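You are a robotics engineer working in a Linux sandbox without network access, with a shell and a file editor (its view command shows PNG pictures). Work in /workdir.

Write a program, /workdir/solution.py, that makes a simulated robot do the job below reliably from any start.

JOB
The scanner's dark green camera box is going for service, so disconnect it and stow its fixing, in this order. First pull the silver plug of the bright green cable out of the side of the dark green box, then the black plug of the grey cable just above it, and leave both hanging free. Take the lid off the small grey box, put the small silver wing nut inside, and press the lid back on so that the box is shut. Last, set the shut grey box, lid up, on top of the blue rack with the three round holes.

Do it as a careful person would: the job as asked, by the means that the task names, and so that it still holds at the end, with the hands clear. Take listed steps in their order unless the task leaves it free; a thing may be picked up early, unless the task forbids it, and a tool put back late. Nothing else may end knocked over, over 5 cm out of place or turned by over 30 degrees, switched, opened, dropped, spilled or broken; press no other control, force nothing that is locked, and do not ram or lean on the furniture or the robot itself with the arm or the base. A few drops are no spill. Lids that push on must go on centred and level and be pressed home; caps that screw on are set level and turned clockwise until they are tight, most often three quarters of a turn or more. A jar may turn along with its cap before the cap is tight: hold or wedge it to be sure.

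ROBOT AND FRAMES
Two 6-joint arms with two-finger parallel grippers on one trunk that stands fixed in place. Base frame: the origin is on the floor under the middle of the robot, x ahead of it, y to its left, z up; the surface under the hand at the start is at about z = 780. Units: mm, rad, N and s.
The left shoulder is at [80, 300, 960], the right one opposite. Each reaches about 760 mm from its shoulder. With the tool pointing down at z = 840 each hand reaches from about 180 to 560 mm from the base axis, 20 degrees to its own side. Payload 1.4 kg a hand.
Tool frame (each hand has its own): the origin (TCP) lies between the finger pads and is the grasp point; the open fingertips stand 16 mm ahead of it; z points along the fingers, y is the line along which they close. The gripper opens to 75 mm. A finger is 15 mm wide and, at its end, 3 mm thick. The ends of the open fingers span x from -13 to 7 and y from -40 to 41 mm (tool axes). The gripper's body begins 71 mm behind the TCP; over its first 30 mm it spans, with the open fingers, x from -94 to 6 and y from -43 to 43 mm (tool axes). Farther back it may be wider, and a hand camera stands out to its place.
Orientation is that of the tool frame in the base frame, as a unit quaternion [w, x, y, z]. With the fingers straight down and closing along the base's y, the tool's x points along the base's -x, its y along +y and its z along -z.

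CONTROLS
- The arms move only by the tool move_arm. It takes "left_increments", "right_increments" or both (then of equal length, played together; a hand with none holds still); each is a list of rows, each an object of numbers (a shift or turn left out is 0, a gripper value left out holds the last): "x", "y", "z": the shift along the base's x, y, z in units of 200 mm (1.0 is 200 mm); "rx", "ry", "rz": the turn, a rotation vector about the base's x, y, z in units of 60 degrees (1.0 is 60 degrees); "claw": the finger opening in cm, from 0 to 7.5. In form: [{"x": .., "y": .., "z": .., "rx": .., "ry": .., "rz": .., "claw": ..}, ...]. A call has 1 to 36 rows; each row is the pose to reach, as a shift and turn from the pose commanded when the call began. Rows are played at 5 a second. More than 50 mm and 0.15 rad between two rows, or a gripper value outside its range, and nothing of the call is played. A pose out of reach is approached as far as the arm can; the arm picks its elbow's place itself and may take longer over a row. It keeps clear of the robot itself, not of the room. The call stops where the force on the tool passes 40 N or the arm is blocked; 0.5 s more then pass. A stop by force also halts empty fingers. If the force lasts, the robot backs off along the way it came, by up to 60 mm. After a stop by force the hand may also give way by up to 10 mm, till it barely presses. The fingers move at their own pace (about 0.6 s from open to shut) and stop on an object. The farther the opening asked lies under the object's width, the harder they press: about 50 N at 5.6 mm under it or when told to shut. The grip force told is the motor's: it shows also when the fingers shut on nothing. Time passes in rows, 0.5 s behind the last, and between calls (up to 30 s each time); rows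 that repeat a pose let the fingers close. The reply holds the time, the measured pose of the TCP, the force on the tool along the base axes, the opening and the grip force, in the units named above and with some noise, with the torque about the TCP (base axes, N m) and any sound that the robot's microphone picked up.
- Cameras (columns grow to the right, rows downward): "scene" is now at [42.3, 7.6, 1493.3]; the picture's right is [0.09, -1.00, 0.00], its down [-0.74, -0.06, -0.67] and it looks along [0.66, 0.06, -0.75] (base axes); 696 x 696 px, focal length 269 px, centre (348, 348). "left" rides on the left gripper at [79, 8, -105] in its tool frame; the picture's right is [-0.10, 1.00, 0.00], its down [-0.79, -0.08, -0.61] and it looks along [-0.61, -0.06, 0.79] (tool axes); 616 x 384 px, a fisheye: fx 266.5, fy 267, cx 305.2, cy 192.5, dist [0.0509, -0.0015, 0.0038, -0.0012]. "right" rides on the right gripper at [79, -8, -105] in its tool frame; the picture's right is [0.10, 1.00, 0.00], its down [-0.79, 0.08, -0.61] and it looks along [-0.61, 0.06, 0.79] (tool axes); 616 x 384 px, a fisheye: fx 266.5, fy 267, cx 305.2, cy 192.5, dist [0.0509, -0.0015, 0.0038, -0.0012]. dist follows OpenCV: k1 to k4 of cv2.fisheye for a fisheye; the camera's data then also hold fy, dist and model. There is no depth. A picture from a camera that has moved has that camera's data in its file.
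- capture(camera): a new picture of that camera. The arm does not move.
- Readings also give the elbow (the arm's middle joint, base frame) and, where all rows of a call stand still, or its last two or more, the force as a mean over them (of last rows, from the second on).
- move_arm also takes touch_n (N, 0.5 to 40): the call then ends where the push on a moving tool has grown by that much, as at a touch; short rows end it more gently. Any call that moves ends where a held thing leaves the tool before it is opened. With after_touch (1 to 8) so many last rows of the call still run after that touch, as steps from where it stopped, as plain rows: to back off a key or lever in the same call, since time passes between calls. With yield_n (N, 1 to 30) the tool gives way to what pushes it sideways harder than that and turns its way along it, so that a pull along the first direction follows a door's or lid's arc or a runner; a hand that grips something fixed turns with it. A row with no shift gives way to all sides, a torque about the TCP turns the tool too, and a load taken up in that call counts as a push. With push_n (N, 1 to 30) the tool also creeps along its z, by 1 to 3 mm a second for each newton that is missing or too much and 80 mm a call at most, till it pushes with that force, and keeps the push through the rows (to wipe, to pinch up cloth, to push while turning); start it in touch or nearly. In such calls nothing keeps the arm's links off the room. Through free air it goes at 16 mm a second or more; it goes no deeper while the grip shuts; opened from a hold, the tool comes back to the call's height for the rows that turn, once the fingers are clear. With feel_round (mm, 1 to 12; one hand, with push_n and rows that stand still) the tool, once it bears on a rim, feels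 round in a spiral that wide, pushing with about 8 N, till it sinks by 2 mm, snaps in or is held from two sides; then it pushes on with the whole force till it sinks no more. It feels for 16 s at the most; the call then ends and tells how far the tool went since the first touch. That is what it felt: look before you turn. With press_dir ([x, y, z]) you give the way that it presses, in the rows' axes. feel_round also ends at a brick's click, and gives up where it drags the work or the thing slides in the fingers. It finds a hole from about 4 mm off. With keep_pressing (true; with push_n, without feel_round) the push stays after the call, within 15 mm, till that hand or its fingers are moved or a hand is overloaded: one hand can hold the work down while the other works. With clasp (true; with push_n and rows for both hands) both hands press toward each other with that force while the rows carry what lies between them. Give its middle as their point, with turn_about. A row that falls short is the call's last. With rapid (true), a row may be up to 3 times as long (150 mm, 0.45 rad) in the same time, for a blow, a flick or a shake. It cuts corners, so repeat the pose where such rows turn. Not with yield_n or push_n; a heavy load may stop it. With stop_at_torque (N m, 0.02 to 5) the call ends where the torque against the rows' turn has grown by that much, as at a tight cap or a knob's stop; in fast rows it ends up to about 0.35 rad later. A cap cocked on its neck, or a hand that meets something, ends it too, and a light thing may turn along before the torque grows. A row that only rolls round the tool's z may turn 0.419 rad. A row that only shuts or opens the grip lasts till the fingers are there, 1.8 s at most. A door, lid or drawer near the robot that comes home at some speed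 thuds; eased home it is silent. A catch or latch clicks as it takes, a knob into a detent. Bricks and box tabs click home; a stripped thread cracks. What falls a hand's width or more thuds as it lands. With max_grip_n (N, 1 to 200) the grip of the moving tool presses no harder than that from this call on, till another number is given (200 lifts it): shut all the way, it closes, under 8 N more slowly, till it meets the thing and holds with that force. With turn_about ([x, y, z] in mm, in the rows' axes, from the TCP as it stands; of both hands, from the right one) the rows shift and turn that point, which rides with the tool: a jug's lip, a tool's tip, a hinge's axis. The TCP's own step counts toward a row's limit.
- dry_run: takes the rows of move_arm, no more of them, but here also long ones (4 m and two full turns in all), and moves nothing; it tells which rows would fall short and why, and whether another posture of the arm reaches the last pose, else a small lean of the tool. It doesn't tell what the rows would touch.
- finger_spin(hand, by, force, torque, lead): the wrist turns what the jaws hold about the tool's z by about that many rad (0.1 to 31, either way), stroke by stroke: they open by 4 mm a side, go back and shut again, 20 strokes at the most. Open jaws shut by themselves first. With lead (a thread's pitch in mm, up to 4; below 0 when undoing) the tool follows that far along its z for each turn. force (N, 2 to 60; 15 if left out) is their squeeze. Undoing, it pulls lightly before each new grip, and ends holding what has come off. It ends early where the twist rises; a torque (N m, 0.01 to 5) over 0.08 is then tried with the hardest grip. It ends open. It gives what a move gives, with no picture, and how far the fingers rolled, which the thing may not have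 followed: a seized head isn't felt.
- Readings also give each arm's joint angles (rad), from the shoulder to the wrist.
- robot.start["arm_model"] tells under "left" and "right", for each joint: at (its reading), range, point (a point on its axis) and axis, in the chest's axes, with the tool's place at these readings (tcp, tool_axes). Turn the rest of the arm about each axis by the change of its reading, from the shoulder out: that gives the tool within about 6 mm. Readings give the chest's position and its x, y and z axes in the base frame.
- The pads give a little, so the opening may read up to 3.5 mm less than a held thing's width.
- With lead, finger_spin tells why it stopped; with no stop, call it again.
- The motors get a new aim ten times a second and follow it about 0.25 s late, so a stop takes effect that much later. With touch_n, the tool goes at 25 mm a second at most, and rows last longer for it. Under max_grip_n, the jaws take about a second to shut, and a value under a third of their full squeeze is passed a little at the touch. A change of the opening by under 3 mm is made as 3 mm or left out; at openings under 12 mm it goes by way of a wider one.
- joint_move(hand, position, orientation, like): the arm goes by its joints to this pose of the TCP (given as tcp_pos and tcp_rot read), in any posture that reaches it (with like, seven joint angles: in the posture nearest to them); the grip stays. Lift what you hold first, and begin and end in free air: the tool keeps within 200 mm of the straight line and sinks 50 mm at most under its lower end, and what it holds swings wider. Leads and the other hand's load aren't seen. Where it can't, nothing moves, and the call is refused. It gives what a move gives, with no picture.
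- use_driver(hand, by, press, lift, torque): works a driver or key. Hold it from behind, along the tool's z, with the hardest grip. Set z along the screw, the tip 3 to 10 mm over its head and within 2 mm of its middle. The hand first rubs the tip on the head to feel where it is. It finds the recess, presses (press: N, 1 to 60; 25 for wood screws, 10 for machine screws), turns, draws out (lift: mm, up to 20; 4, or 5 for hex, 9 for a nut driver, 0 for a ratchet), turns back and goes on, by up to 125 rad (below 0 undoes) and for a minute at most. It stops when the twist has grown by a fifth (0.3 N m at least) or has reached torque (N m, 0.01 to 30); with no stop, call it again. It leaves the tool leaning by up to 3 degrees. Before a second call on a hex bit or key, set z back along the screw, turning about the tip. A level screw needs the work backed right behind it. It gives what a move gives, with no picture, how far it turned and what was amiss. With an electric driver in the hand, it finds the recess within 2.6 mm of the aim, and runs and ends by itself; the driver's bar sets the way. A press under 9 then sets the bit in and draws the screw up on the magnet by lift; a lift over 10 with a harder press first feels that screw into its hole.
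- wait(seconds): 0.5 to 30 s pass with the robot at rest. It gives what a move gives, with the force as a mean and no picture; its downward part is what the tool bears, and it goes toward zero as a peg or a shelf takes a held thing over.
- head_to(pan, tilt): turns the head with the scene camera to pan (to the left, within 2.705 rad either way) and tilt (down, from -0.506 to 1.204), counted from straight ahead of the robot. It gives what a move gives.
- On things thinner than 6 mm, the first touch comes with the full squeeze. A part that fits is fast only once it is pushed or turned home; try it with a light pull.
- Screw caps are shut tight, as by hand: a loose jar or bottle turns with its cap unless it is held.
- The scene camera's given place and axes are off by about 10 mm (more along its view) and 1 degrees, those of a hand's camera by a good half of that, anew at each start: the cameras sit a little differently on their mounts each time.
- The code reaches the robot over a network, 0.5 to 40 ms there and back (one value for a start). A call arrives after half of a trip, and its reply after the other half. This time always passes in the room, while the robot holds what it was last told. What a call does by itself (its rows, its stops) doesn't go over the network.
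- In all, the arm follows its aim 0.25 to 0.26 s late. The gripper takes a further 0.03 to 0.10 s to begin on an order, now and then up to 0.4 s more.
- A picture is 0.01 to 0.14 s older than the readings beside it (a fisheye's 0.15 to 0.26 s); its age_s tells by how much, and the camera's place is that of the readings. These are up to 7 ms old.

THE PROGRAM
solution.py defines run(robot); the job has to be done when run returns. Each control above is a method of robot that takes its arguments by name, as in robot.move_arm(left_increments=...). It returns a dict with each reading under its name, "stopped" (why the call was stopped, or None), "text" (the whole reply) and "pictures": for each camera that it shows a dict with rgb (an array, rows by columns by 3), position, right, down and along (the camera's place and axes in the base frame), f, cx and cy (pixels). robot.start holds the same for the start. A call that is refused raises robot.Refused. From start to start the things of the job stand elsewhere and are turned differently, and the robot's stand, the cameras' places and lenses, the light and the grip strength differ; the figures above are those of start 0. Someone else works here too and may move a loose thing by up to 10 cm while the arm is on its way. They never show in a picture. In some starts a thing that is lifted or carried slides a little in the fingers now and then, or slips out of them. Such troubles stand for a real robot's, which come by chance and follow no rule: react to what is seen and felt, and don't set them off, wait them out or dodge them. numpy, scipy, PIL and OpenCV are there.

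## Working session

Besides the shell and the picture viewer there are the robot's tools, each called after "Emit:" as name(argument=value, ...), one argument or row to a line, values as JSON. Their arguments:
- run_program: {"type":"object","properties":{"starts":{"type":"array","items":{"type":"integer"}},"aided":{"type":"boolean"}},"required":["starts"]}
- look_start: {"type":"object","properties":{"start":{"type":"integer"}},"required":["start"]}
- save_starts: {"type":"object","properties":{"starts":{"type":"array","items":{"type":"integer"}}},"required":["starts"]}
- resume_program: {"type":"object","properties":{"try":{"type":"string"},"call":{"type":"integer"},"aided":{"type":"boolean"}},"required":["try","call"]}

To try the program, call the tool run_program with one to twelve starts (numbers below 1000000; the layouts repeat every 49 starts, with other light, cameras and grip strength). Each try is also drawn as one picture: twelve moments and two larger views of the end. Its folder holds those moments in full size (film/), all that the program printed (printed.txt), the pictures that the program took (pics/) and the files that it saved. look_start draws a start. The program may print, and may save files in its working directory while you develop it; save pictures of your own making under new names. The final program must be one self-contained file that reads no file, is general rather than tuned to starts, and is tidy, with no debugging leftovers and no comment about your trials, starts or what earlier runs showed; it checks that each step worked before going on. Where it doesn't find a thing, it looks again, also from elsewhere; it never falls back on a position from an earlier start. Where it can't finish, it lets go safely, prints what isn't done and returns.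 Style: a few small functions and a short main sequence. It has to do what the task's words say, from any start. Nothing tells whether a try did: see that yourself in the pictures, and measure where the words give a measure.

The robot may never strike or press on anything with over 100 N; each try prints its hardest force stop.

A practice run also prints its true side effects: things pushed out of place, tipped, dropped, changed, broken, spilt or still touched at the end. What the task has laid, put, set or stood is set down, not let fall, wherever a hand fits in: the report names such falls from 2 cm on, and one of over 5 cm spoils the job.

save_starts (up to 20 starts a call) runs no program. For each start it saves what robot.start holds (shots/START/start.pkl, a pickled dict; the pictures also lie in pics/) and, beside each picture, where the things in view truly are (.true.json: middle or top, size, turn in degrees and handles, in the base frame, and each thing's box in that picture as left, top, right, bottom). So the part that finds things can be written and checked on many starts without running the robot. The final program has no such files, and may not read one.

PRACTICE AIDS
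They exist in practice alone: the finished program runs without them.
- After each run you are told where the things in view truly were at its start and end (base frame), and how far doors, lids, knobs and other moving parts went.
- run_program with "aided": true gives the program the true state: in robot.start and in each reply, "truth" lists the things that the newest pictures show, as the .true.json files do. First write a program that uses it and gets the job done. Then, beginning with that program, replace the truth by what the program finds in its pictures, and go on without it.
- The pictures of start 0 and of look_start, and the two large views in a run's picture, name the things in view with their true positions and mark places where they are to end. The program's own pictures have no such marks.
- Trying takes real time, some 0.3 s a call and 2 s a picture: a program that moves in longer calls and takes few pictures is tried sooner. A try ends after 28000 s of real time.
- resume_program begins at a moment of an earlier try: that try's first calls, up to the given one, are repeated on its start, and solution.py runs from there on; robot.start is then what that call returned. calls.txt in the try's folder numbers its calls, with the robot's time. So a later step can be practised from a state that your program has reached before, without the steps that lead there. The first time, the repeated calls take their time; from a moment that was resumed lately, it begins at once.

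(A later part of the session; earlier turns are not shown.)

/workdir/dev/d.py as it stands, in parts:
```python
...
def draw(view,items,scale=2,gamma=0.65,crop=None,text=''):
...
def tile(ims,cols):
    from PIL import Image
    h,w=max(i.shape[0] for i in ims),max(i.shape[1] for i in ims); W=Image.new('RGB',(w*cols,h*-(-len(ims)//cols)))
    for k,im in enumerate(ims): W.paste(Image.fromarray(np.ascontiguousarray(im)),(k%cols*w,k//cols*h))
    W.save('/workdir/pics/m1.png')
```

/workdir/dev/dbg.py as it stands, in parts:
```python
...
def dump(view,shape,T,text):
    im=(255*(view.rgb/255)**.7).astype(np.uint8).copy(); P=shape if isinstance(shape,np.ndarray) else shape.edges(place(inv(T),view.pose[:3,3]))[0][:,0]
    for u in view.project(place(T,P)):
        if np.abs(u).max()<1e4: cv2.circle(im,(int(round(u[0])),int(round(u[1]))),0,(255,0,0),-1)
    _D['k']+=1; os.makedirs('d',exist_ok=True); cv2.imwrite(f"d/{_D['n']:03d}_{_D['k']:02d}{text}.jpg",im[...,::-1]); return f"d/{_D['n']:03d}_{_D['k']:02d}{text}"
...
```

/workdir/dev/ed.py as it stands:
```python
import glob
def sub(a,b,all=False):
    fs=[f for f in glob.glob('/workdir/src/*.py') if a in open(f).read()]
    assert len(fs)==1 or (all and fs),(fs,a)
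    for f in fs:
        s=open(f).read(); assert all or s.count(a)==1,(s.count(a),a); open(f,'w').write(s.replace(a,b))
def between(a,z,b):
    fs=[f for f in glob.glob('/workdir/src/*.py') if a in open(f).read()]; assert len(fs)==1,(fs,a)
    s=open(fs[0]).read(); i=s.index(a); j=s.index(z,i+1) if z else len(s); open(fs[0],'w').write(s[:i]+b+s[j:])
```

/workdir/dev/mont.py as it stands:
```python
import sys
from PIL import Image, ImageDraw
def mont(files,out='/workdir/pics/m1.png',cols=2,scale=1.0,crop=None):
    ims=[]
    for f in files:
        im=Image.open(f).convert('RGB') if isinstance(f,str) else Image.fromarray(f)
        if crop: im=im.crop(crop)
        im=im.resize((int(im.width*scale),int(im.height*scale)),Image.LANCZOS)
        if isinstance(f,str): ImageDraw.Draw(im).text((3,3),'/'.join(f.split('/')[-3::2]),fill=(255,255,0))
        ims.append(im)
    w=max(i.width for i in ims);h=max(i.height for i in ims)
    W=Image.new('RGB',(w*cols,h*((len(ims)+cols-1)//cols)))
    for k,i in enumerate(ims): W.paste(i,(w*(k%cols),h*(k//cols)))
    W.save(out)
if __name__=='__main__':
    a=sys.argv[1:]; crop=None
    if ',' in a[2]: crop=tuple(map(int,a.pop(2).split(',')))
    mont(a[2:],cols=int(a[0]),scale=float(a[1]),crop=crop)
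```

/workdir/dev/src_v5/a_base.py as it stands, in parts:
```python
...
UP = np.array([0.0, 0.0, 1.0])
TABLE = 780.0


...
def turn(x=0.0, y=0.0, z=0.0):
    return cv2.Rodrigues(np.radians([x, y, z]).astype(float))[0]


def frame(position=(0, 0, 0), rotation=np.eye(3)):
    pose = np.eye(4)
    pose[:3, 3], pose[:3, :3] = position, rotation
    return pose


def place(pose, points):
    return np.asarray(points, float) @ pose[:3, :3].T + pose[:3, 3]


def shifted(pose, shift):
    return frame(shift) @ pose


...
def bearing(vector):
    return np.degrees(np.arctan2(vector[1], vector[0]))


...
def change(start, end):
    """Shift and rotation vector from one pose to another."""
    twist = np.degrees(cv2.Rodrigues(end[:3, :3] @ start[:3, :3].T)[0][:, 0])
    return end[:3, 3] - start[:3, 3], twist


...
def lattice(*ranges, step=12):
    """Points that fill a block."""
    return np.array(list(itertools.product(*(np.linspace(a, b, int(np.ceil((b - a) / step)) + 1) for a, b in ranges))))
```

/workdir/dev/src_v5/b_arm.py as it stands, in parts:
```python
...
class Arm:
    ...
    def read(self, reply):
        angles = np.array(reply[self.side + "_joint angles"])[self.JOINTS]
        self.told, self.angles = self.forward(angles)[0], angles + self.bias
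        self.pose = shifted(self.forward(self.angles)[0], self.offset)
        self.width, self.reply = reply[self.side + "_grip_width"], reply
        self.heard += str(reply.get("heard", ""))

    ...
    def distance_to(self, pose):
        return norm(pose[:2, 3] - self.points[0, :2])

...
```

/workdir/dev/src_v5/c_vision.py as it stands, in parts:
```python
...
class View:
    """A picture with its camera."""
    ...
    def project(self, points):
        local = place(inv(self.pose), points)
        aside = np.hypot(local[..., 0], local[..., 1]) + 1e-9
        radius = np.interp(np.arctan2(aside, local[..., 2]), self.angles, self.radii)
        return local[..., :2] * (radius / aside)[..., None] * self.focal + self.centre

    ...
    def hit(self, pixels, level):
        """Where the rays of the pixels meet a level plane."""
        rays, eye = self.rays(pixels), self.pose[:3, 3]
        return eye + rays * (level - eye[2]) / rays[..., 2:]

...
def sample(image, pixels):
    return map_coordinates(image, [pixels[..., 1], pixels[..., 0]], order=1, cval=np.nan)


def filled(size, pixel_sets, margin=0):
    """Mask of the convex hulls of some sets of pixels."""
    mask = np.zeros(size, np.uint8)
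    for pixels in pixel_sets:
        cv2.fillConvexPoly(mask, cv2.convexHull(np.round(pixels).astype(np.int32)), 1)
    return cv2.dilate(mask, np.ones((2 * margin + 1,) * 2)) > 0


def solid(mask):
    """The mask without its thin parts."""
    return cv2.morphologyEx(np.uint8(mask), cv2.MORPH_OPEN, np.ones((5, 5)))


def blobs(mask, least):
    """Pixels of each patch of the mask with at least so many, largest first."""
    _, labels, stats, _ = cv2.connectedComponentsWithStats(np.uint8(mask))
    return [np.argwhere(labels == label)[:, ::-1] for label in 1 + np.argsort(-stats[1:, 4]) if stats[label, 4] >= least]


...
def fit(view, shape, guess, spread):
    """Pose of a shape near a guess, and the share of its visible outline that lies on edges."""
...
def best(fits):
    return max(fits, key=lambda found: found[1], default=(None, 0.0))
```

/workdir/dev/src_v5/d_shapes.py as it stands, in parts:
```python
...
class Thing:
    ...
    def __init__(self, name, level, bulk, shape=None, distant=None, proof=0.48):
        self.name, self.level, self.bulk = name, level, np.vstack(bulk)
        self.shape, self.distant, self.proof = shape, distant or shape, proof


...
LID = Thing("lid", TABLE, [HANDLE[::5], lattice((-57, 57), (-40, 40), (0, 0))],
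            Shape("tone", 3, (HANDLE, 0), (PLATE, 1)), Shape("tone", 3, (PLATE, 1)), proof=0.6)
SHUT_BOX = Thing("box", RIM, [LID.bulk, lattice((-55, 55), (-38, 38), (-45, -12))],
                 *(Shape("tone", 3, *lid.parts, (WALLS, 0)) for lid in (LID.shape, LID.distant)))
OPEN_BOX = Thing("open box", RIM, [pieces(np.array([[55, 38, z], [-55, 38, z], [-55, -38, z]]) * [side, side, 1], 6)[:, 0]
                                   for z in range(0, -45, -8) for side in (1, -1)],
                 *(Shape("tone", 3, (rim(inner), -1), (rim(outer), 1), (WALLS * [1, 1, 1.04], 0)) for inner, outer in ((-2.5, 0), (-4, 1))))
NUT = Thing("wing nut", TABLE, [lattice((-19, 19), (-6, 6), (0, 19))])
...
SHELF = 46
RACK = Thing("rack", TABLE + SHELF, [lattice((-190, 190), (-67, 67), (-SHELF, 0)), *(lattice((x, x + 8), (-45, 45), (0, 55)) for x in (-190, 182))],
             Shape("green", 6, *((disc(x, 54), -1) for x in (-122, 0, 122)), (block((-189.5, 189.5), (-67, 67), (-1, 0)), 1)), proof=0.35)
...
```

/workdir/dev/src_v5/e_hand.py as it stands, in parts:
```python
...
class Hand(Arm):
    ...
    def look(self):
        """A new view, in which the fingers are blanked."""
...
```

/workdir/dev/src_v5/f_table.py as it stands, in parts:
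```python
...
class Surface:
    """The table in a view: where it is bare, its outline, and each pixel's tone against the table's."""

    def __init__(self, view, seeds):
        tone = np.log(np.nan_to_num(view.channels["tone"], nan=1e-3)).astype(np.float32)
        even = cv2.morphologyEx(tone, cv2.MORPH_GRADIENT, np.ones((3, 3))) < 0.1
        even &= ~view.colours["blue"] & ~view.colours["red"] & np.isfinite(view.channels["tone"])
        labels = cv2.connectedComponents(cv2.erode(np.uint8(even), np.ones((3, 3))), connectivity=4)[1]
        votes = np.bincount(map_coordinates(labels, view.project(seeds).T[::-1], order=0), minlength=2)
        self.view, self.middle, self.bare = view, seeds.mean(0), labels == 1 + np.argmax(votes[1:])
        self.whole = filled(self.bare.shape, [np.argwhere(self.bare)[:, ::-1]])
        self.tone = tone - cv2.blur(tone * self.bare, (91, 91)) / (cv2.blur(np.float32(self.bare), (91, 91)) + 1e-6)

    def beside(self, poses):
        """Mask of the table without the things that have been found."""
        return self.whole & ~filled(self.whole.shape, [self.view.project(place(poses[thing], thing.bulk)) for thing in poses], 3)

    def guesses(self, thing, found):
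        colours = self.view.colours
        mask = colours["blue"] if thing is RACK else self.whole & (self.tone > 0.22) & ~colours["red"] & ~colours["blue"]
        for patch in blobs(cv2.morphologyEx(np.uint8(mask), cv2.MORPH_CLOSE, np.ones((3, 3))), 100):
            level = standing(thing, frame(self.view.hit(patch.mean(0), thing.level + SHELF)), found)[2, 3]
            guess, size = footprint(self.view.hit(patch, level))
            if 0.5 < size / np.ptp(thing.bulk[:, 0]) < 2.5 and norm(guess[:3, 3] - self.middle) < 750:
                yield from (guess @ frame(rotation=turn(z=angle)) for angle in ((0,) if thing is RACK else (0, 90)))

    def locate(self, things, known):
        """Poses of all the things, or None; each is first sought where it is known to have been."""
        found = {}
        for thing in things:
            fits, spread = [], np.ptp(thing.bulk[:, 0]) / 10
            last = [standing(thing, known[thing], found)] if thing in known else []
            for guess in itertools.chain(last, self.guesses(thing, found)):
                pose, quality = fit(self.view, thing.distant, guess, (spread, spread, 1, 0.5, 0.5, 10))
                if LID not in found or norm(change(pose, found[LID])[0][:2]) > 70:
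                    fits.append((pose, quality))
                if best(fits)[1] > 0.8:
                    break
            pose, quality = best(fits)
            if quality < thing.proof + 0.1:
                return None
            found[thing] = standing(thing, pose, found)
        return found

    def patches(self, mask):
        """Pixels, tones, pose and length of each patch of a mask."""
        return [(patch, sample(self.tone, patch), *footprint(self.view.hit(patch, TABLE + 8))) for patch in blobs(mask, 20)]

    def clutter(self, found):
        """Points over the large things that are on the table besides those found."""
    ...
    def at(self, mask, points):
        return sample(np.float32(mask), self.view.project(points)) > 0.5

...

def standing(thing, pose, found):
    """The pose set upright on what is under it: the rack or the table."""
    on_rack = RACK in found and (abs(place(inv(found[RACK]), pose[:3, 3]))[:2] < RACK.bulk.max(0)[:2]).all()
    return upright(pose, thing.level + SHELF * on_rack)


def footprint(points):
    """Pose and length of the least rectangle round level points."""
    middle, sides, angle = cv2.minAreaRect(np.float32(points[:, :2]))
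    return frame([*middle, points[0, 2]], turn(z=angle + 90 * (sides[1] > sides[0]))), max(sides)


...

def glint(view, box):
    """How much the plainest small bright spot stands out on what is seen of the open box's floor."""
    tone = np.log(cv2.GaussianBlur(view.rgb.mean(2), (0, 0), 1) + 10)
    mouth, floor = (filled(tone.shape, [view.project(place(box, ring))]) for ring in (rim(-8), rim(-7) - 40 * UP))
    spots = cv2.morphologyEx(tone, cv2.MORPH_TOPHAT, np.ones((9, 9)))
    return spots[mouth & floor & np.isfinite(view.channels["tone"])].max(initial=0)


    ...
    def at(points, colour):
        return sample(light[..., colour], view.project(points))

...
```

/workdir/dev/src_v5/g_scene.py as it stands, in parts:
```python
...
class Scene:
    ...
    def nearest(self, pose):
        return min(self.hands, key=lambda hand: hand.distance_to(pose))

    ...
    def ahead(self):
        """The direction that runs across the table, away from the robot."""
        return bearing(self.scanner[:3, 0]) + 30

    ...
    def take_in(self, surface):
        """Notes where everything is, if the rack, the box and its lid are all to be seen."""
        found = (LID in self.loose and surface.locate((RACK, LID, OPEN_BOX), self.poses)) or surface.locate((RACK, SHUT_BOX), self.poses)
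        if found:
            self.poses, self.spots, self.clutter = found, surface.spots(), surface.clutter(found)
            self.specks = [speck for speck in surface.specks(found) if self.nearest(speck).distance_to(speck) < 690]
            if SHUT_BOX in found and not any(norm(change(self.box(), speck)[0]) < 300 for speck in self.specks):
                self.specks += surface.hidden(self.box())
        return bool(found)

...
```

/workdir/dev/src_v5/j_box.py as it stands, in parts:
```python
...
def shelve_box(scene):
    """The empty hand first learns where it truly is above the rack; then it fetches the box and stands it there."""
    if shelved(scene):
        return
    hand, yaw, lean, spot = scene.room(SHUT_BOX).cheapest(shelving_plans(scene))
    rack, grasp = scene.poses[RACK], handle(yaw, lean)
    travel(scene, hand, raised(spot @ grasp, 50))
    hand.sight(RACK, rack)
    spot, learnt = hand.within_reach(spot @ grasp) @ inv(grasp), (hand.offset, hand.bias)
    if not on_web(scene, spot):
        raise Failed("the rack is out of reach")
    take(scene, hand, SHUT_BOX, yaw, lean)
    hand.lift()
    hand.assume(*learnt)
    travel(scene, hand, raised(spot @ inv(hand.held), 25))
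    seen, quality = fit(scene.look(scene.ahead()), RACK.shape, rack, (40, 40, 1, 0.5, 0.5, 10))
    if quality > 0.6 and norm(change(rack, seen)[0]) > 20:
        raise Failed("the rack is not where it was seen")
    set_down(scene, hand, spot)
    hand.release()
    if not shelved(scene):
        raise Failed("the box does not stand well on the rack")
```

```bash
cd /workdir; cat /tmp/bash_jobs.1000/f76229edfbec/std*; cat > dev/lc2.py <<'E'
exec(open('/workdir/dev/d.py').read())
TH={t.name:t for t in(LID,SHUT_BOX,OPEN_BOX,RACK,NUT)}
R=pickle.load(open('/workdir/dev/lc.pkl','rb')); rows=[]
for i,r in enumerate(R):
    v=View(pickle.load(open(r['f'],'rb'))); su=Surface(v,r['seeds'])
    T=[t for t in r['truth'] if np.mean(su.at(v.colours['red'],np.array(t['centre'])+r['off']+lattice((-24,24),(-24,24),(0,0))))<.2]
    b=[np.array(t['centre'])+r['off'] for t in T if t['name']=='parts box']; l=[np.array(t['centre'])+r['off'] for t in T if 'lid' in t['name'] and t['centre'][2]<805]
    if not b: print('nobox',r['f']); continue
    real={'lid':l[0],'open box':b[0]} if l else {'box':b[0]}
    F=frame(r['scanner'][:3,3]*[1,1,0],turn(z=bearing(r['scanner'][:3,0])+30))
    for n,g,pose,q in r['fits']:
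        on=next((k for k,c in real.items() if norm(pose[:2,3]-c[:2])<(25 if k==n else 70)),'-')
        top=place(pose,lattice((-50,50),(-33,33),(2,2),step=6)); px=v.project(top)
        rows.append((i,n,on,q,*place(inv(F),pose[:3,3])[:2],np.mean(su.at(v.colours['red'],top)),np.nanmedian(sample(su.tone,px)),np.mean(su.at(su.tone>.22,top)),norm(g[:2,3]-pose[:2,3]),n in real))
pickle.dump(rows,open('/workdir/dev/lc2.pkl','wb'))
for n in('lid','open box','box'):
    for on in('lid','open box','box','-'):
        A={}
        for x in rows:
            if x[1]==n and x[2]==on and x[3]>A.get(x[0],(0,)*4)[3]: A[x[0]]=x
        A=np.array([x[3:10] for x in A.values()])
        if len(A): print(n,'on',on,len(A),'q',np.percentile(A[:,0],[0,10,50,90,100]).round(2),*(['x',A[:,1].min().round(),A[:,1].max().round(),'y',A[:,2].min().round(),A[:,2].max().round(),'tone',np.percentile(A[:,4],[0,50,100]).round(2),'cover',A[:,5].min().round(2),'shift',A[:,6].max().round()] if n==on else []))
for x in rows:
    if x[2]=='-' and x[3]>TH[x[1]].proof+.07: print(x[:2],np.round(x[3:],2).tolist())
E
python3 dev/lc2.py 2>&1 | head -70
```

```text
real	18m29.099s
user	34m14.014s
sys	0m13.608s
99
lid on box 97 q [0.5 0.5 0.6 0.8 0.9]
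lid on - 99 q [0.4 0.5 0.7 1.  1. ]
open box on box 98 q [0.4 0.5 0.6 0.9 0.9]
open box on - 99 q [0.3 0.4 0.4 0.5 0.7]
box on box 97 q [0.6 0.7 0.8 0.9 1. ] x -243.0 126.0 y -573.0 110.0 tone [0.1 0.5 0.6] cover 0.1 shift 46.0
box on - 99 q [0.5 0.5 0.6 0.7 1. ]
(1, 'lid') [1.0, -195.67, -150.02, 0.0, 0.44, 0.94, 1.25, 0.0]
(1, 'box') [0.56, -173.82, -272.51, 0.0, 0.15, 0.33, 23.45, 1.0]
(2, 'lid') [1.0, -195.77, -149.88, 0.0, 0.43, 0.94, 19.7, 0.0]
(2, 'box') [0.56, -205.32, -244.97, 0.0, 0.16, 0.38, 20.4, 1.0]
(2, 'box') [0.56, 51.01, 359.81, 0.0, 0.04, 0.39, 32.32, 1.0]
(3, 'box') [0.56, 220.44, 99.6, 0.0, 0.2, 0.4, 32.86, 1.0]
(4, 'lid') [1.0, -64.23, -550.19, 0.0, 0.49, 0.97, 3.01, 0.0]
(5, 'lid') [1.0, -64.25, -550.17, 0.0, 0.49, 0.97, 2.98, 0.0]
(7, 'box') [0.56, 68.08, 422.06, 0.0, 0.24, 0.52, 37.63, 1.0]
(9, 'lid') [1.0, 7.53, -564.73, 0.0, 0.42, 0.96, 4.49, 0.0]
(9, 'box') [0.6, -31.83, -549.27, 0.0, 0.41, 0.96, 3.83, 1.0]
(9, 'box') [0.55, 32.78, 363.29, 0.0, 0.05, 0.38, 36.46, 1.0]
(10, 'box') [0.61, 94.99, 434.34, 0.0, 0.2, 0.48, 55.47, 1.0]
(10, 'box') [0.61, -257.9, -245.76, 0.0, 0.45, 0.82, 31.01, 1.0]
(11, 'lid') [1.0, -86.32, 391.66, 0.0, 0.51, 0.93, 3.06, 0.0]
(11, 'lid') [0.78, 333.84, 97.1, 0.0, 0.22, 0.46, 17.82, 0.0]
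(11, 'box') [0.7, -117.26, 358.54, 0.0, 0.51, 0.92, 1.09, 1.0]
(11, 'box') [0.6, 482.13, -559.77, 0.0, 0.38, 1.0, 37.98, 1.0]
(11, 'box') [0.56, 95.33, 448.31, 0.0, 0.22, 0.53, 57.76, 1.0]
(11, 'box') [0.63, 277.06, 80.56, 0.0, 0.21, 0.42, 15.56, 1.0]
(12, 'lid') [1.0, -86.4, 391.66, 0.0, 0.51, 0.93, 2.83, 0.0]
(12, 'lid') [0.72, 331.62, 96.51, 0.0, 0.21, 0.44, 17.95, 0.0]
(12, 'box') [0.7, -117.38, 358.37, 0.0, 0.51, 0.92, 1.07, 1.0]
(12, 'box') [0.62, 280.83, 81.83, 0.0, 0.21, 0.41, 10.3, 1.0]
(13, 'lid') [1.0, -86.37, 391.67, 0.0, 0.51, 0.93, 3.18, 0.0]
(13, 'lid') [0.76, 334.95, 97.44, 0.0, 0.21, 0.39, 28.25, 0.0]
(13, 'lid') [0.76, 335.45, 97.64, 0.0, 0.21, 0.38, 27.9, 0.0]
(13, 'box') [0.71, -117.32, 358.37, 0.0, 0.51, 0.92, 1.39, 1.0]
(13, 'box') [0.56, 486.05, -561.1, 0.0, 0.38, 0.99, 43.62, 1.0]
(13, 'box') [0.62, 95.7, 444.85, 0.0, 0.24, 0.52, 58.9, 1.0]
(13, 'box') [0.61, 278.23, 81.08, 0.0, 0.2, 0.36, 26.37, 1.0]
(13, 'box') [0.68, 320.41, 93.05, 0.0, 0.16, 0.25, 38.38, 1.0]
(14, 'box') [0.58, 492.15, -571.53, 0.0, 0.37, 1.0, 49.28, 1.0]
(14, 'box') [0.6, 95.1, 434.11, 0.0, 0.19, 0.47, 55.13, 1.0]
(15, 'lid') [0.75, 330.01, 96.09, 0.0, 0.21, 0.41, 23.5, 0.0]
(15, 'box') [0.58, 485.78, -558.98, 0.0, 0.38, 0.99, 40.23, 1.0]
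(15, 'box') [0.58, 95.3, 435.5, 0.0, 0.2, 0.47, 53.83, 1.0]
(15, 'box') [0.61, 281.16, 81.69, 0.0, 0.21, 0.41, 13.66, 1.0]
(16, 'lid') [0.74, 336.78, 107.22, 0.0, 0.23, 0.67, 4.15, 0.0]
(16, 'box') [0.64, 280.0, 89.09, 0.0, 0.23, 0.61, 2.08, 1.0]
(17, 'lid') [0.96, -182.47, -585.93, 0.0, 0.49, 0.94, 3.74, 0.0]
(17, 'lid') [0.96, -182.58, -585.92, 0.0, 0.49, 0.94, 3.81, 0.0]
(17, 'lid') [0.74, 336.16, 106.92, 0.0, 0.23, 0.68, 3.9, 0.0]
(17, 'box') [0.56, -208.78, -564.47, 0.0, 0.49, 0.96, 2.26, 1.0]
(17, 'box') [0.64, 279.25, 88.98, 0.0, 0.23, 0.63, 1.87, 1.0]
(18, 'lid') [0.74, 334.66, 106.44, 0.0, 0.23, 0.72, 5.32, 0.0]
(18, 'box') [0.68, 281.47, 89.67, 0.0, 0.23, 0.66, 1.23, 1.0]
(19, 'lid') [0.74, 335.11, 106.67, 0.0, 0.23, 0.71, 2.43, 0.0]
(19, 'box') [0.61, 280.43, 89.48, 0.0, 0.23, 0.63, 2.23, 1.0]
(20, 'lid') [0.74, 337.67, 107.43, 0.0, 0.27, 0.84, 1.58, 0.0]
(20, 'box') [0.63, 280.98, 89.54, 0.0, 0.26, 0.82, 1.0, 1.0]
(21, 'lid') [0.75, 325.11, 105.63, 0.0, 0.23, 0.62, 4.37, 0.0]
(21, 'box') [0.61, 269.24, 90.29, 0.0, 0.22, 0.55, 2.39, 1.0]
(22, 'lid') [1.0, -126.83, 419.37, 0.0, 0.51, 0.91, 4.19, 0.0]
(22, 'lid') [0.99, -126.89, 419.28, 0.0, 0.52, 0.91, 4.3, 0.0]
(22, 'lid') [0.69, 323.05, 104.97, 0.0, 0.23, 0.64, 12.71, 0.0]
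(22, 'box') [0.67, -153.73, 384.04, 0.0, 0.51, 0.92, 1.55, 1.0]
(22, 'box') [0.56, 270.6, 90.69, 0.0, 0.23, 0.59, 6.76, 1.0]
(23, 'lid') [1.0, -126.81, 419.35, 0.0, 0.51, 0.91, 4.19, 0.0]
(23, 'lid') [0.99, -126.83, 419.32, 0.0, 0.51, 0.91, 4.23, 0.0]
(23, 'lid') [0.68, 323.49, 105.1, 0.0, 0.23, 0.65, 10.47, 0.0]
(23, 'box') [0.67, -153.67, 384.06, 0.0, 0.51, 0.92, 1.52, 1.0]
(23, 'box') [0.6, 270.95, 90.7, 0.0, 0.23, 0.6, 4.7, 1.0]
(24, 'box') [0.58, 270.37, 90.3, 0.0, 0.23, 0.62, 1.99, 1.0]
```

```bash
cd /workdir; python3 - <<'E'
s=open('dev/lc2.py').read()
s=s.replace("    if not b:","    l=[p[:3,3] for n,g,p,q in sorted(r['fits'],key=lambda x:-x[3]) if n=='lid' and q>.88 and b and norm(p[:2,3]-b[0][:2])>90]\n    if not b:")
s=s[:s.index("for x in rows:\n    if x[2]=='-'")]+'''
import collections
C=collections.defaultdict(list)
for x in rows:
    if x[2]=='-' and x[3]>TH[x[1]].proof+.07: C[(x[1],round(x[4]/100),round(x[5]/100))].append(x)
for k,X in sorted(C.items()): print(k,len(X),'q',round(max(x[3] for x in X),2),'red',round(max(x[6] for x in X),1),'tone',round(max(x[7] for x in X),2),X[0][0])
print([(x[0],x[1],round(x[3],2),round(x[7],2),round(x[8],2)) for x in rows if x[1]==x[2] and x[3]>.58 and x[7]<.3 and x[1]!='open box'])
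'''
s=s.replace("R=pickle","np.set_printoptions(precision=2,legacy='1.25');R=pickle",1)
open('dev/lc2.py','w').write(s)
E
python3 dev/lc2.py 2>&1 | head -70
```

```text
lid on lid 40 q [0.96 1.   1.   1.   1.  ] x -221.0 8.0 y -586.0 419.0 tone [0.24 0.44 0.51] cover 0.62 shift 69.0
lid on open box 39 q [0.51 0.53 0.7  0.78 0.93]
lid on box 58 q [0.47 0.5  0.57 0.74 0.93]
lid on - 99 q [0.4  0.52 0.6  0.75 0.91]
open box on lid 39 q [0.29 0.37 0.43 0.47 0.49]
open box on open box 39 q [0.51 0.73 0.82 0.88 0.91] x -227.0 -35.0 y -571.0 110.0 tone [0.08 0.22 0.58] cover 0.11 shift 51.0
open box on box 58 q [0.4  0.47 0.59 0.66 0.7 ]
open box on - 99 q [0.35 0.39 0.46 0.55 0.66]
box on lid 39 q [0.36 0.41 0.55 0.68 0.71]
box on open box 40 q [0.59 0.64 0.74 0.8  0.83]
box on box 58 q [0.75 0.82 0.87 0.95 0.98] x -243.0 126.0 y -573.0 105.0 tone [0.45 0.5  0.58] cover 0.93 shift 46.0
box on - 99 q [0.46 0.52 0.58 0.68 0.96]
('box', -3, -3) 1 q 0.55 red 0.0 tone 0.42 79
('box', -3, -2) 2 q 0.61 red 0.0 tone 0.45 10
('box', -2, 1) 2 q 0.58 red 0.9 tone -0.02 70
('box', -2, 3) 3 q 0.96 red 0.9 tone 0.32 97
('box', -1, 2) 6 q 0.94 red 1.0 tone 0.15 41
('box', 0, 3) 1 q 0.63 red 0.0 tone 0.05 81
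('box', 0, 4) 3 q 0.57 red 0.0 tone 0.07 9
('box', 1, 4) 13 q 0.62 red 0.0 tone 0.24 2
('box', 2, 1) 16 q 0.67 red 0.0 tone 0.24 3
('box', 3, 1) 34 q 0.72 red 0.0 tone 0.27 11
('box', 4, -6) 4 q 0.63 red 0.0 tone 0.5 49
('box', 4, -5) 3 q 0.62 red 0.0 tone 0.36 38
('box', 5, -6) 13 q 0.63 red 0.0 tone 0.38 11
('lid', -1, 1) 1 q 0.91 red 0.0 tone 0.43 89
('lid', -1, 3) 2 q 0.84 red 1.0 tone 0.31 97
('lid', 3, 1) 26 q 0.78 red 0.0 tone 0.27 11
('lid', 5, -5) 1 q 0.73 red 0.0 tone 0.4 30
('open box', -2, -4) 2 q 0.58 red 0.0 tone 0.26 75
('open box', -2, -2) 2 q 0.56 red 0.0 tone 0.12 27
('open box', -2, 0) 2 q 0.63 red 1.0 tone 0.02 74
('open box', -2, 3) 2 q 0.64 red 0.9 tone 0.32 97
('open box', -1, 2) 3 q 0.66 red 1.0 tone 0.15 41
('open box', 2, 4) 1 q 0.55 red 0.0 tone -0.48 84
[(88, 'lid', 0.99, 0.24, 0.66), (89, 'lid', 0.99, 0.24, 0.63), (90, 'lid', 1.0, 0.24, 0.62)]
```

```bash
cd /workdir; cat > dev/lc3.py <<'E'
exec(open('/workdir/dev/d.py').read())
np.set_printoptions(precision=2,legacy='1.25')
R=pickle.load(open('/workdir/dev/lc.pkl','rb')); rows=pickle.load(open('/workdir/dev/lc2.pkl','rb'))
def dist(x):
    sc=R[x[0]]['scanner']; p=place(frame(sc[:3,3]*[1,1,0],turn(z=bearing(sc[:3,0])+30)),[x[4],x[5],0]); return np.hypot(p[0]-80,abs(p[1])-300)
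print('true',np.sort([dist(x) for x in rows if x[1]==x[2]])[-8:].round())
print([(x[0],x[1],round(x[3],2),round(dist(x)),round(x[7],2)) for x in rows if x[2]=='-' and x[6]<.3 and x[3]>(.68 if x[1]=='lid' else .565) and dist(x)<740])
print([(i,round(max(x[3] for x in rows if x[0]==i and x[1]==x[2]=='open box'),2)) for i in sorted({x[0] for x in rows if x[1]==x[2]=='open box'})])
ims=[]
for i in (89,10,75,81):
    r=R[i]; v=View(pickle.load(open(r['f'],'rb'))); TH={t.name:t for t in(LID,SHUT_BOX,OPEN_BOX)}
    F=sorted(r['fits'],key=lambda x:-x[3]); its=[]
    for n,g,p,q in F:
        if q>.56 and all(norm(p[:2,3]-o[1][:2,3])>60 for o in its): its.append((TH[n].distant,p))
    ims.append(draw(v,its,1,crop=(40,230,660,540),text=r['f'][14:]))
tile(ims,2)
E
rm -f pics/m1.png; python3 dev/lc3.py
```

```text
true [653. 656. 673. 674. 678. 679. 698. 701.]
[(10, 'box', 0.61, 709, 0.2), (10, 'box', 0.61, 373, 0.45), (13, 'box', 0.62, 714, 0.24), (14, 'box', 0.6, 709, 0.19), (15, 'box', 0.58, 710, 0.2), (36, 'box', 0.57, 708, 0.19), (38, 'box', 0.6, 702, 0.21), (40, 'box', 0.57, 663, 0.07), (43, 'box', 0.62, 689, 0.2), (46, 'box', 0.59, 700, 0.23), (56, 'box', 0.58, 372, 0.45), (59, 'box', 0.59, 709, 0.21), (75, 'open box', 0.58, 389, 0.26), (79, 'box', 0.61, 735, 0.21), (81, 'box', 0.63, 590, 0.05), (82, 'box', 0.59, 705, 0.18), (83, 'box', 0.57, 639, 0.16), (84, 'box', 0.58, 674, 0.19), (84, 'box', 0.59, 733, 0.23), (86, 'box', 0.57, 734, 0.24), (89, 'lid', 0.91, 475, 0.43)]
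[(1, 0.81), (2, 0.84), (4, 0.86), (5, 0.83), (9, 0.84), (11, 0.82), (12, 0.83), (13, 0.82), (17, 0.87), (22, 0.88), (23, 0.91), (27, 0.8), (33, 0.79), (37, 0.87), (38, 0.89), (43, 0.85), (44, 0.87), (48, 0.81), (49, 0.78), (52, 0.82), (53, 0.82), (57, 0.81), (61, 0.88), (62, 0.88), (66, 0.72), (67, 0.7), (70, 0.74), (71, 0.76), (76, 0.88), (80, 0.8), (81, 0.86), (85, 0.84), (86, 0.88), (88, 0.51), (89, 0.74), (90, 0.55), (92, 0.84), (93, 0.81), (97, 0.75)]
```

View /workdir/pics/m1.png

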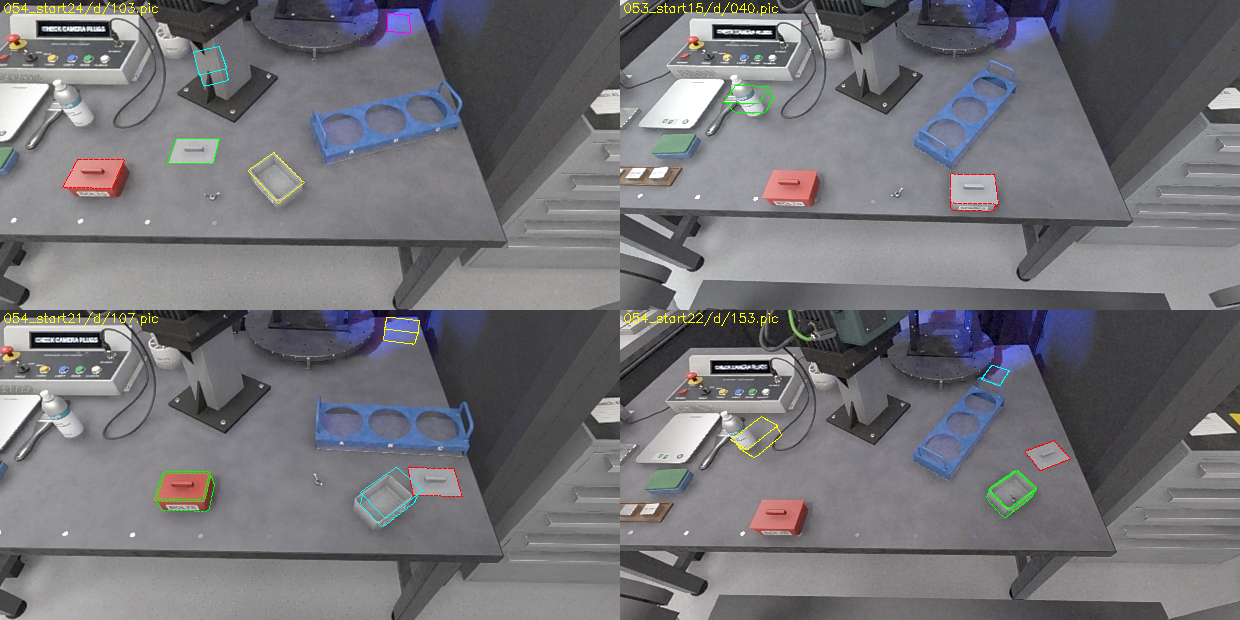

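```bash
cd /workdir; python3 - <<'E'
import sys; sys.path.insert(0,'dev')
from ed import *
between('        even = cv2.morphologyEx(tone','    def beside','''        grey = ~view.colours["blue"] & ~view.colours["red"] & np.isfinite(view.channels["tone"])
        even = grey & (cv2.morphologyEx(tone, cv2.MORPH_GRADIENT, np.ones((3, 3))) < 0.1)
        labels = cv2.connectedComponents(cv2.erode(np.uint8(even), np.ones((3, 3))), connectivity=4)[1]
        votes = np.bincount(map_coordinates(labels, view.project(seeds).T[::-1], order=0), minlength=2)
        self.view, self.bare = view, labels == 1 + np.argmax(votes[1:])
        self.whole = filled(self.bare.shape, [np.argwhere(self.bare)[:, ::-1]])
        self.tone = tone - cv2.blur(tone * self.bare, (91, 91)) / (cv2.blur(np.float32(self.bare), (91, 91)) + 1e-6)
        self.pale = self.whole & grey & (self.tone > 0.22)

''')
sub('"""The table in a view: where it is bare, its outline, and each pixel\'s tone against the table\'s."""','"""The table in a view: where it is bare, its outline, each pixel\'s tone against the table\'s, and what is pale grey on it."""')
between('    def guesses','    def patches','''    def guesses(self, thing, found):
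        mask = self.view.colours["blue"] if thing is RACK else self.pale
        for patch in blobs(cv2.morphologyEx(np.uint8(mask), cv2.MORPH_CLOSE, np.ones((3, 3))), 100):
            level = standing(thing, frame(self.view.hit(patch.mean(0), thing.level + SHELF)), found)[2, 3]
            guess, size = footprint(self.view.hit(patch, level))
            if 0.5 < size / thing.length < 2.5 and in_range(thing, guess):
                yield from (guess @ frame(rotation=turn(z=angle)) for angle in ((0,) if thing is RACK else (0, 90)))

    def plausible(self, thing, pose):
        """Whether the thing would be in range at this pose and has its colour there."""
        mask = self.pale if thing in (LID, SHUT_BOX) else ~self.view.colours["red"]
        return in_range(thing, pose) and self.at(mask, place(pose, lattice((-48, 48), (-30, 30), (2, 2), step=6))).mean() > 0.8

    def locate(self, things, known):
        """Poses of all the things, or None; each is first sought where it is known to have been."""
        found = {}
        for thing in things:
            fits, spread = [], thing.length / 10
            last = [standing(thing, known[thing], found)] if thing in known else []
            for guess in itertools.chain(last, self.guesses(thing, found)):
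                pose, quality = fit(self.view, thing.distant, guess, (spread, spread, 1, 0.5, 0.5, 10))
                if self.plausible(thing, pose) and (LID not in found or norm(change(pose, found[LID])[0][:2]) > 70):
                    fits.append((pose, quality))
                if best(fits)[1] > 0.8:
                    break
            pose, quality = best(fits)
            if quality < thing.proof + 0.1:
                return None
            found[thing] = standing(thing, pose, found)
        return found

''')
sub('''def standing(thing, pose, found):''','''def in_range(thing, pose):
    """Whether some part of the thing is near enough to a shoulder to be handled."""
    return norm([pose[0, 3], abs(pose[1, 3])] - SHOULDER) < 680 + thing.length / 2


def standing(thing, pose, found):''')
sub('TABLE = 780.0\n','SHOULDER = np.array([80.0, 300.0])\nTABLE = 780.0\n')
sub('''        self.shape, self.distant, self.proof = shape, distant or shape, proof''','''        self.length, self.shape, self.distant, self.proof = np.ptp(self.bulk[:, 0]), shape, distant or shape, proof''')
sub('if self.nearest(speck).distance_to(speck) < 690]','if in_range(NUT, speck)]')
sub('''    seen, quality = fit(scene.look(scene.ahead()), RACK.shape, rack, (40, 40, 1, 0.5, 0.5, 10))
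    if quality > 0.6 and norm(change(rack, seen)[0]) > 20:
''','''    if rack_moved(scene.look(scene.ahead()), rack):
''')
sub('''def glint(view, box):''','''def rack_moved(view, rack):
    """Whether blue shows next to the rack's place, however much of it an arm hides."""
    inner, outer = (filled(view.rgb.shape[:2], [view.project(place(rack, RACK.bulk))], margin) for margin in (2, 30))
    return (view.colours["blue"] & outer & ~inner).sum() > 0.06 * (view.colours["blue"] & outer).sum() + 30


def glint(view, box):''')
E
cat > dev/lc4.py <<'E'
exec(open('/workdir/dev/d.py').read())
from multiprocessing import Pool
R=pickle.load(open('/workdir/dev/lc.pkl','rb'))
def job(i):
    r=R[i]; v=View(pickle.load(open(r['f'],'rb'))); su=Surface(v,r['seeds']); t=time.process_time()
    found=su.locate((RACK,LID,OPEN_BOX),{RACK:r['rack']}) or su.locate((RACK,SHUT_BOX),{RACK:r['rack']})
    if not found: return f'{i}:none'
    b=found.get(SHUT_BOX,found.get(OPEN_BOX)); d=min(norm(b[:2,3]-(t['centre']+r['off'])[:2]) for t in r['truth'] if t['name']=='parts box' and np.mean(su.at(v.colours['red'],np.array(t['centre'])+r['off']+lattice((-24,24),(-24,24),(0,0))))<.2)
    return f"{i}:{'o' if LID in found else 's'}{d:.0f}"+(f'({time.process_time()-t:.0f}s)' if time.process_time()-t>8 else '')
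print(*Pool(2).map(job,range(len(R)),1))
o=[]
for f,v,r in fits('05[34]*/d/*rack'):
    if r['who']=='shelve_box': o.append(''.join('01'[int(rack_moved(v,shifted(r['guess'],s)))] for s in([0,0,0],[40,0,0],[-40,0,0],[0,40,0],[0,-40,0])))
print(*o)
E
time OMP_NUM_THREADS=1 OPENBLAS_NUM_THREADS=1 python3 dev/lc4.py
```

```text
0:s7 1:o8 2:o8 3:s4 4:o0 5:o0 6:s2 7:s5(19s) 8:s2 9:o4 10:none 11:o8 12:o8 13:o8 14:s9 15:s9 16:s7 17:o11 18:s10 19:s10 20:s9 21:s4 22:o10 23:o10 24:s11 25:s6(11s) 26:s8(10s) 27:o10 28:s12 29:s12 30:s12 31:s12 32:s9(9s) 33:o8 34:s9 35:s7 36:s3(12s) 37:o4 38:o4 39:s5 40:s6(12s) 41:s2(9s) 42:s2(8s) 43:o2 44:o2 45:s1(9s) 46:none 47:s7 48:o6 49:o5 50:s6(12s) 51:s3 52:o5 53:o5 54:s3 55:s5 56:none 57:o3 58:s2 59:s5 60:s7 61:o10 62:o10 63:s9 64:s2 65:s10 66:o10(9s) 67:o9(9s) 68:s10 69:s8 70:o9(9s) 71:o8(13s) 72:s11(10s) 73:s5(16s) 74:s6(13s) 75:none 76:o5 77:s6(9s) 78:s8(15s) 79:s8 80:o3 81:o5 82:s4 83:s6(12s) 84:s4 85:o5 86:o5 87:s4 88:s19(17s) 89:o18(12s) 90:s10(18s) 91:s4 92:o3 93:o3 94:s3 95:s6 96:s10 97:o9(13s) 98:s10(16s)
01011 00011 01111 01011 01011 01011 01011 01011 00001 00001 00001 00001
real	5m41.582s
user	10m26.665s
sys	0m10.891s
```

```bash
cd /workdir; cat > dev/lc5.py <<'E'
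exec(open('/workdir/dev/d.py').read())
R=pickle.load(open('/workdir/dev/lc.pkl','rb')); ims=[]
for i,th in ((10,SHUT_BOX),(46,SHUT_BOX),(56,SHUT_BOX),(75,OPEN_BOX),(88,OPEN_BOX),(90,OPEN_BOX),(66,OPEN_BOX),(7,SHUT_BOX)):
    r=R[i]; v=View(pickle.load(open(r['f'],'rb'))); su=Surface(v,r['seeds'])
    t=[t for t in r['truth'] if t['name']=='parts box' and np.mean(su.at(v.colours['red'],np.array(t['centre'])+r['off']+lattice((-24,24),(-24,24),(0,0))))<.2][0]
    T=frame(np.array(t['centre'])+r['off']+[0,0,23],turn(z=t['yaw']+90))
    G=[g for g in su.guesses(th,{RACK:r['rack']}) if norm(g[:2,3]-T[:2,3])<90]
    F=[fit(v,th.distant,g,(11,11,1,.5,.5,10)) for g in G]; Tt,qt=fit(v,th.distant,T,(11,11,1,.5,.5,10))
    print(i,r['f'][14:],[(change(T,g)[0][:2].round(),round(bearing(g[:3,0])-bearing(T[:3,0]))%180,round(q,2),su.plausible(th,p)) for g,(p,q) in zip(G,F)],round(qt,2),su.plausible(th,Tt))
    ims.append(draw(v,[(th.distant,Tt)]+([(th.distant,best(F)[0])] if F else []),3,crop=(100,80),text=str(i)))
tile(ims,4)
E
rm -f pics/m1.png; python3 dev/lc5.py
```

```text
10 053_start15/d/040.pic [(array([-0., 47.]), 178, np.float64(0.61), np.False_), (array([-0., 47.]), 88, np.float64(0.97), np.False_)] 0.63 False
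46 053_start9/d/292.pic [] 0.67 False
56 054_start15/d/040.pic [(array([ 1., 46.]), 178, np.float64(0.57), np.False_), (array([ 1., 46.]), 88, np.float64(0.95), np.False_)] 0.59 False
75 054_start21/d/107.pic [(array([ 24., -61.]), 73, np.float64(0.56), np.True_), (array([ 24., -61.]), 163, np.float64(0.58), np.True_)] 0.54 True
88 054_start24/d/040.pic [(array([  7., -10.]), 91, np.float64(0.51), np.True_), (array([  7., -10.]), 1, np.float64(0.43), np.True_)] 0.41 True
90 054_start24/d/250.pic [(array([-1., -0.]), 89, np.float64(0.55), np.True_), (array([-1., -0.]), 179, np.float64(0.44), np.True_)] 0.4 True
66 054_start18/d/107.pic [(array([ 0., -5.]), 92, np.float64(0.72), np.True_), (array([ 0., -5.]), 2, np.float64(0.47), np.True_)] 0.45 True
7 053_start1/d/282.pic [(array([-6., -2.]), 91, np.float64(0.95), np.True_), (array([-6., -2.]), 1, np.float64(0.51), np.True_)] 0.52 True
```

View /workdir/pics/m1.png

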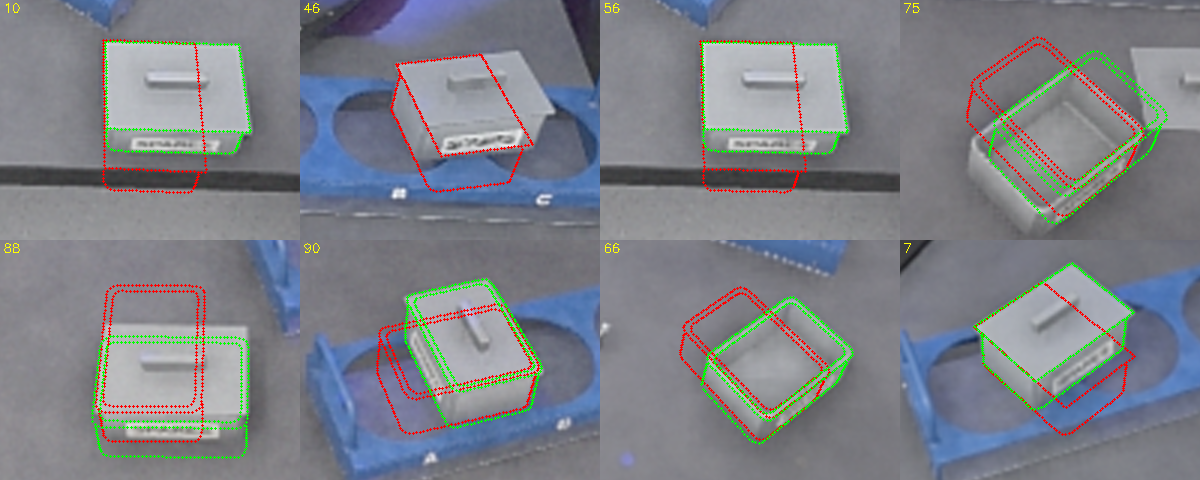

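```bash
cd /workdir; cat > dev/lc5.py <<'E'
exec(open('/workdir/dev/d.py').read())
R=pickle.load(open('/workdir/dev/lc.pkl','rb')); ims=[]
for i in map(int,sys.argv[1:]):
    r=R[i]; v=View(pickle.load(open(r['f'],'rb'))); su=Surface(v,r['seeds'])
    im=(255*(v.rgb/255)**.65); im[su.bare]*=[.7,1.1,.7]; im[~su.whole]*=[1,.6,.6]; im[su.pale]*=[1.2,1.2,.3]
    ims.append(np.uint8(im.clip(0,255))[230:560,40:660])
tile(ims,2)
E
rm -f pics/m1.png; python3 dev/lc5.py 10 46
```

```text
(no output)
```

View /workdir/pics/m1.png

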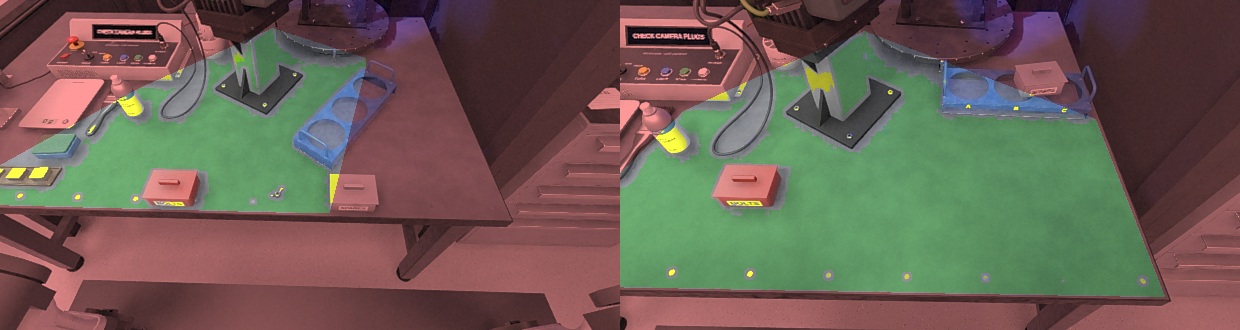

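```bash
cd /workdir; python3 - <<'E'
import sys; sys.path.insert(0,'dev')
from ed import *
between('        labels = cv2.connectedComponents(cv2.erode','        self.whole = filled','''        parts = labelled(cv2.erode(np.uint8(even), np.ones((3, 3))))
        votes = np.bincount(map_coordinates(parts, view.project(seeds).T[::-1], order=0), minlength=2)
        main = parts == 1 + np.argmax(votes[1:])
        shades = np.bincount(parts.ravel(), tone.ravel()) / np.bincount(parts.ravel())
        alike = (parts > 0) & (abs(shades[parts] - tone[main].mean()) < 0.2)
        joined = labelled(alike | cv2.dilate(solid(view.colours["blue"]), np.ones((17, 17))))   # across the rack
        self.view, self.bare = view, alike & (joined == joined[main][0])
''')
sub('''def blobs(mask, least):''','''def labelled(mask):
    return cv2.connectedComponents(np.uint8(mask), connectivity=4)[1]


def blobs(mask, least):''')
E
cat > dev/lc6.py <<'E'
exec(open('/workdir/dev/d.py').read())
New=Surface; exec(open('/workdir/dev/src_v5/f_table.py').read().split('def standing')[0]); Old=Surface
R=pickle.load(open('/workdir/dev/lc.pkl','rb'))+pickle.load(open('/workdir/dev/heads.pkl','rb')); o=[]
for i,r in enumerate(R):
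    v=View(pickle.load(open(r['f'],'rb'))); a,b=Old(v,r['seeds']),New(v,r['seeds'])
    im=(255*(v.rgb/255)**.65); im[b.bare]*=[.7,1.1,.7]; im[~b.whole]*=[1,.6,.6]; im[b.pale]*=[1.2,1.2,.3]
    o.append((b.whole.sum()/a.whole.sum(),r['f'].split('/')[3].split('start')[1],i,cv2.resize(np.uint8(im.clip(0,255))[180:600],None,fx=.45,fy=.45,interpolation=cv2.INTER_AREA)))
o.sort(key=lambda x:-x[0]); seen=set(); o=[x for x in o if not (x[1] in seen or seen.add(x[1]))]
print([(round(float(x[0]),2),x[1],x[2]) for x in o]); tile([x[3] for x in o[:12]],4)
E
rm -f pics/m1.png; python3 dev/lc6.py
```

```text
[(1.13, '2', 117), (1.11, '9', 149), (1.02, '15', 10), (1.0, '0', 0), (1.0, '1', 3), (1.0, '11', 8), (1.0, '17', 16), (1.0, '19', 21), (1.0, '20', 26), (1.0, '5', 32), (1.0, '8', 36), (1.0, '18', 65), (1.0, '21', 74), (1.0, '22', 79), (1.0, '23', 84), (1.0, '24', 88), (1.0, '25', 91), (1.0, '26', 96), (1.0, '13', 105), (1.0, '16', 114), (1.0, '29', 118), (1.0, '3', 120), (1.0, '31', 130), (1.0, '4', 132), (1.0, '10', 134), (1.0, '12', 136), (1.0, '14', 138), (1.0, '6', 143), (1.0, '7', 146)]
```

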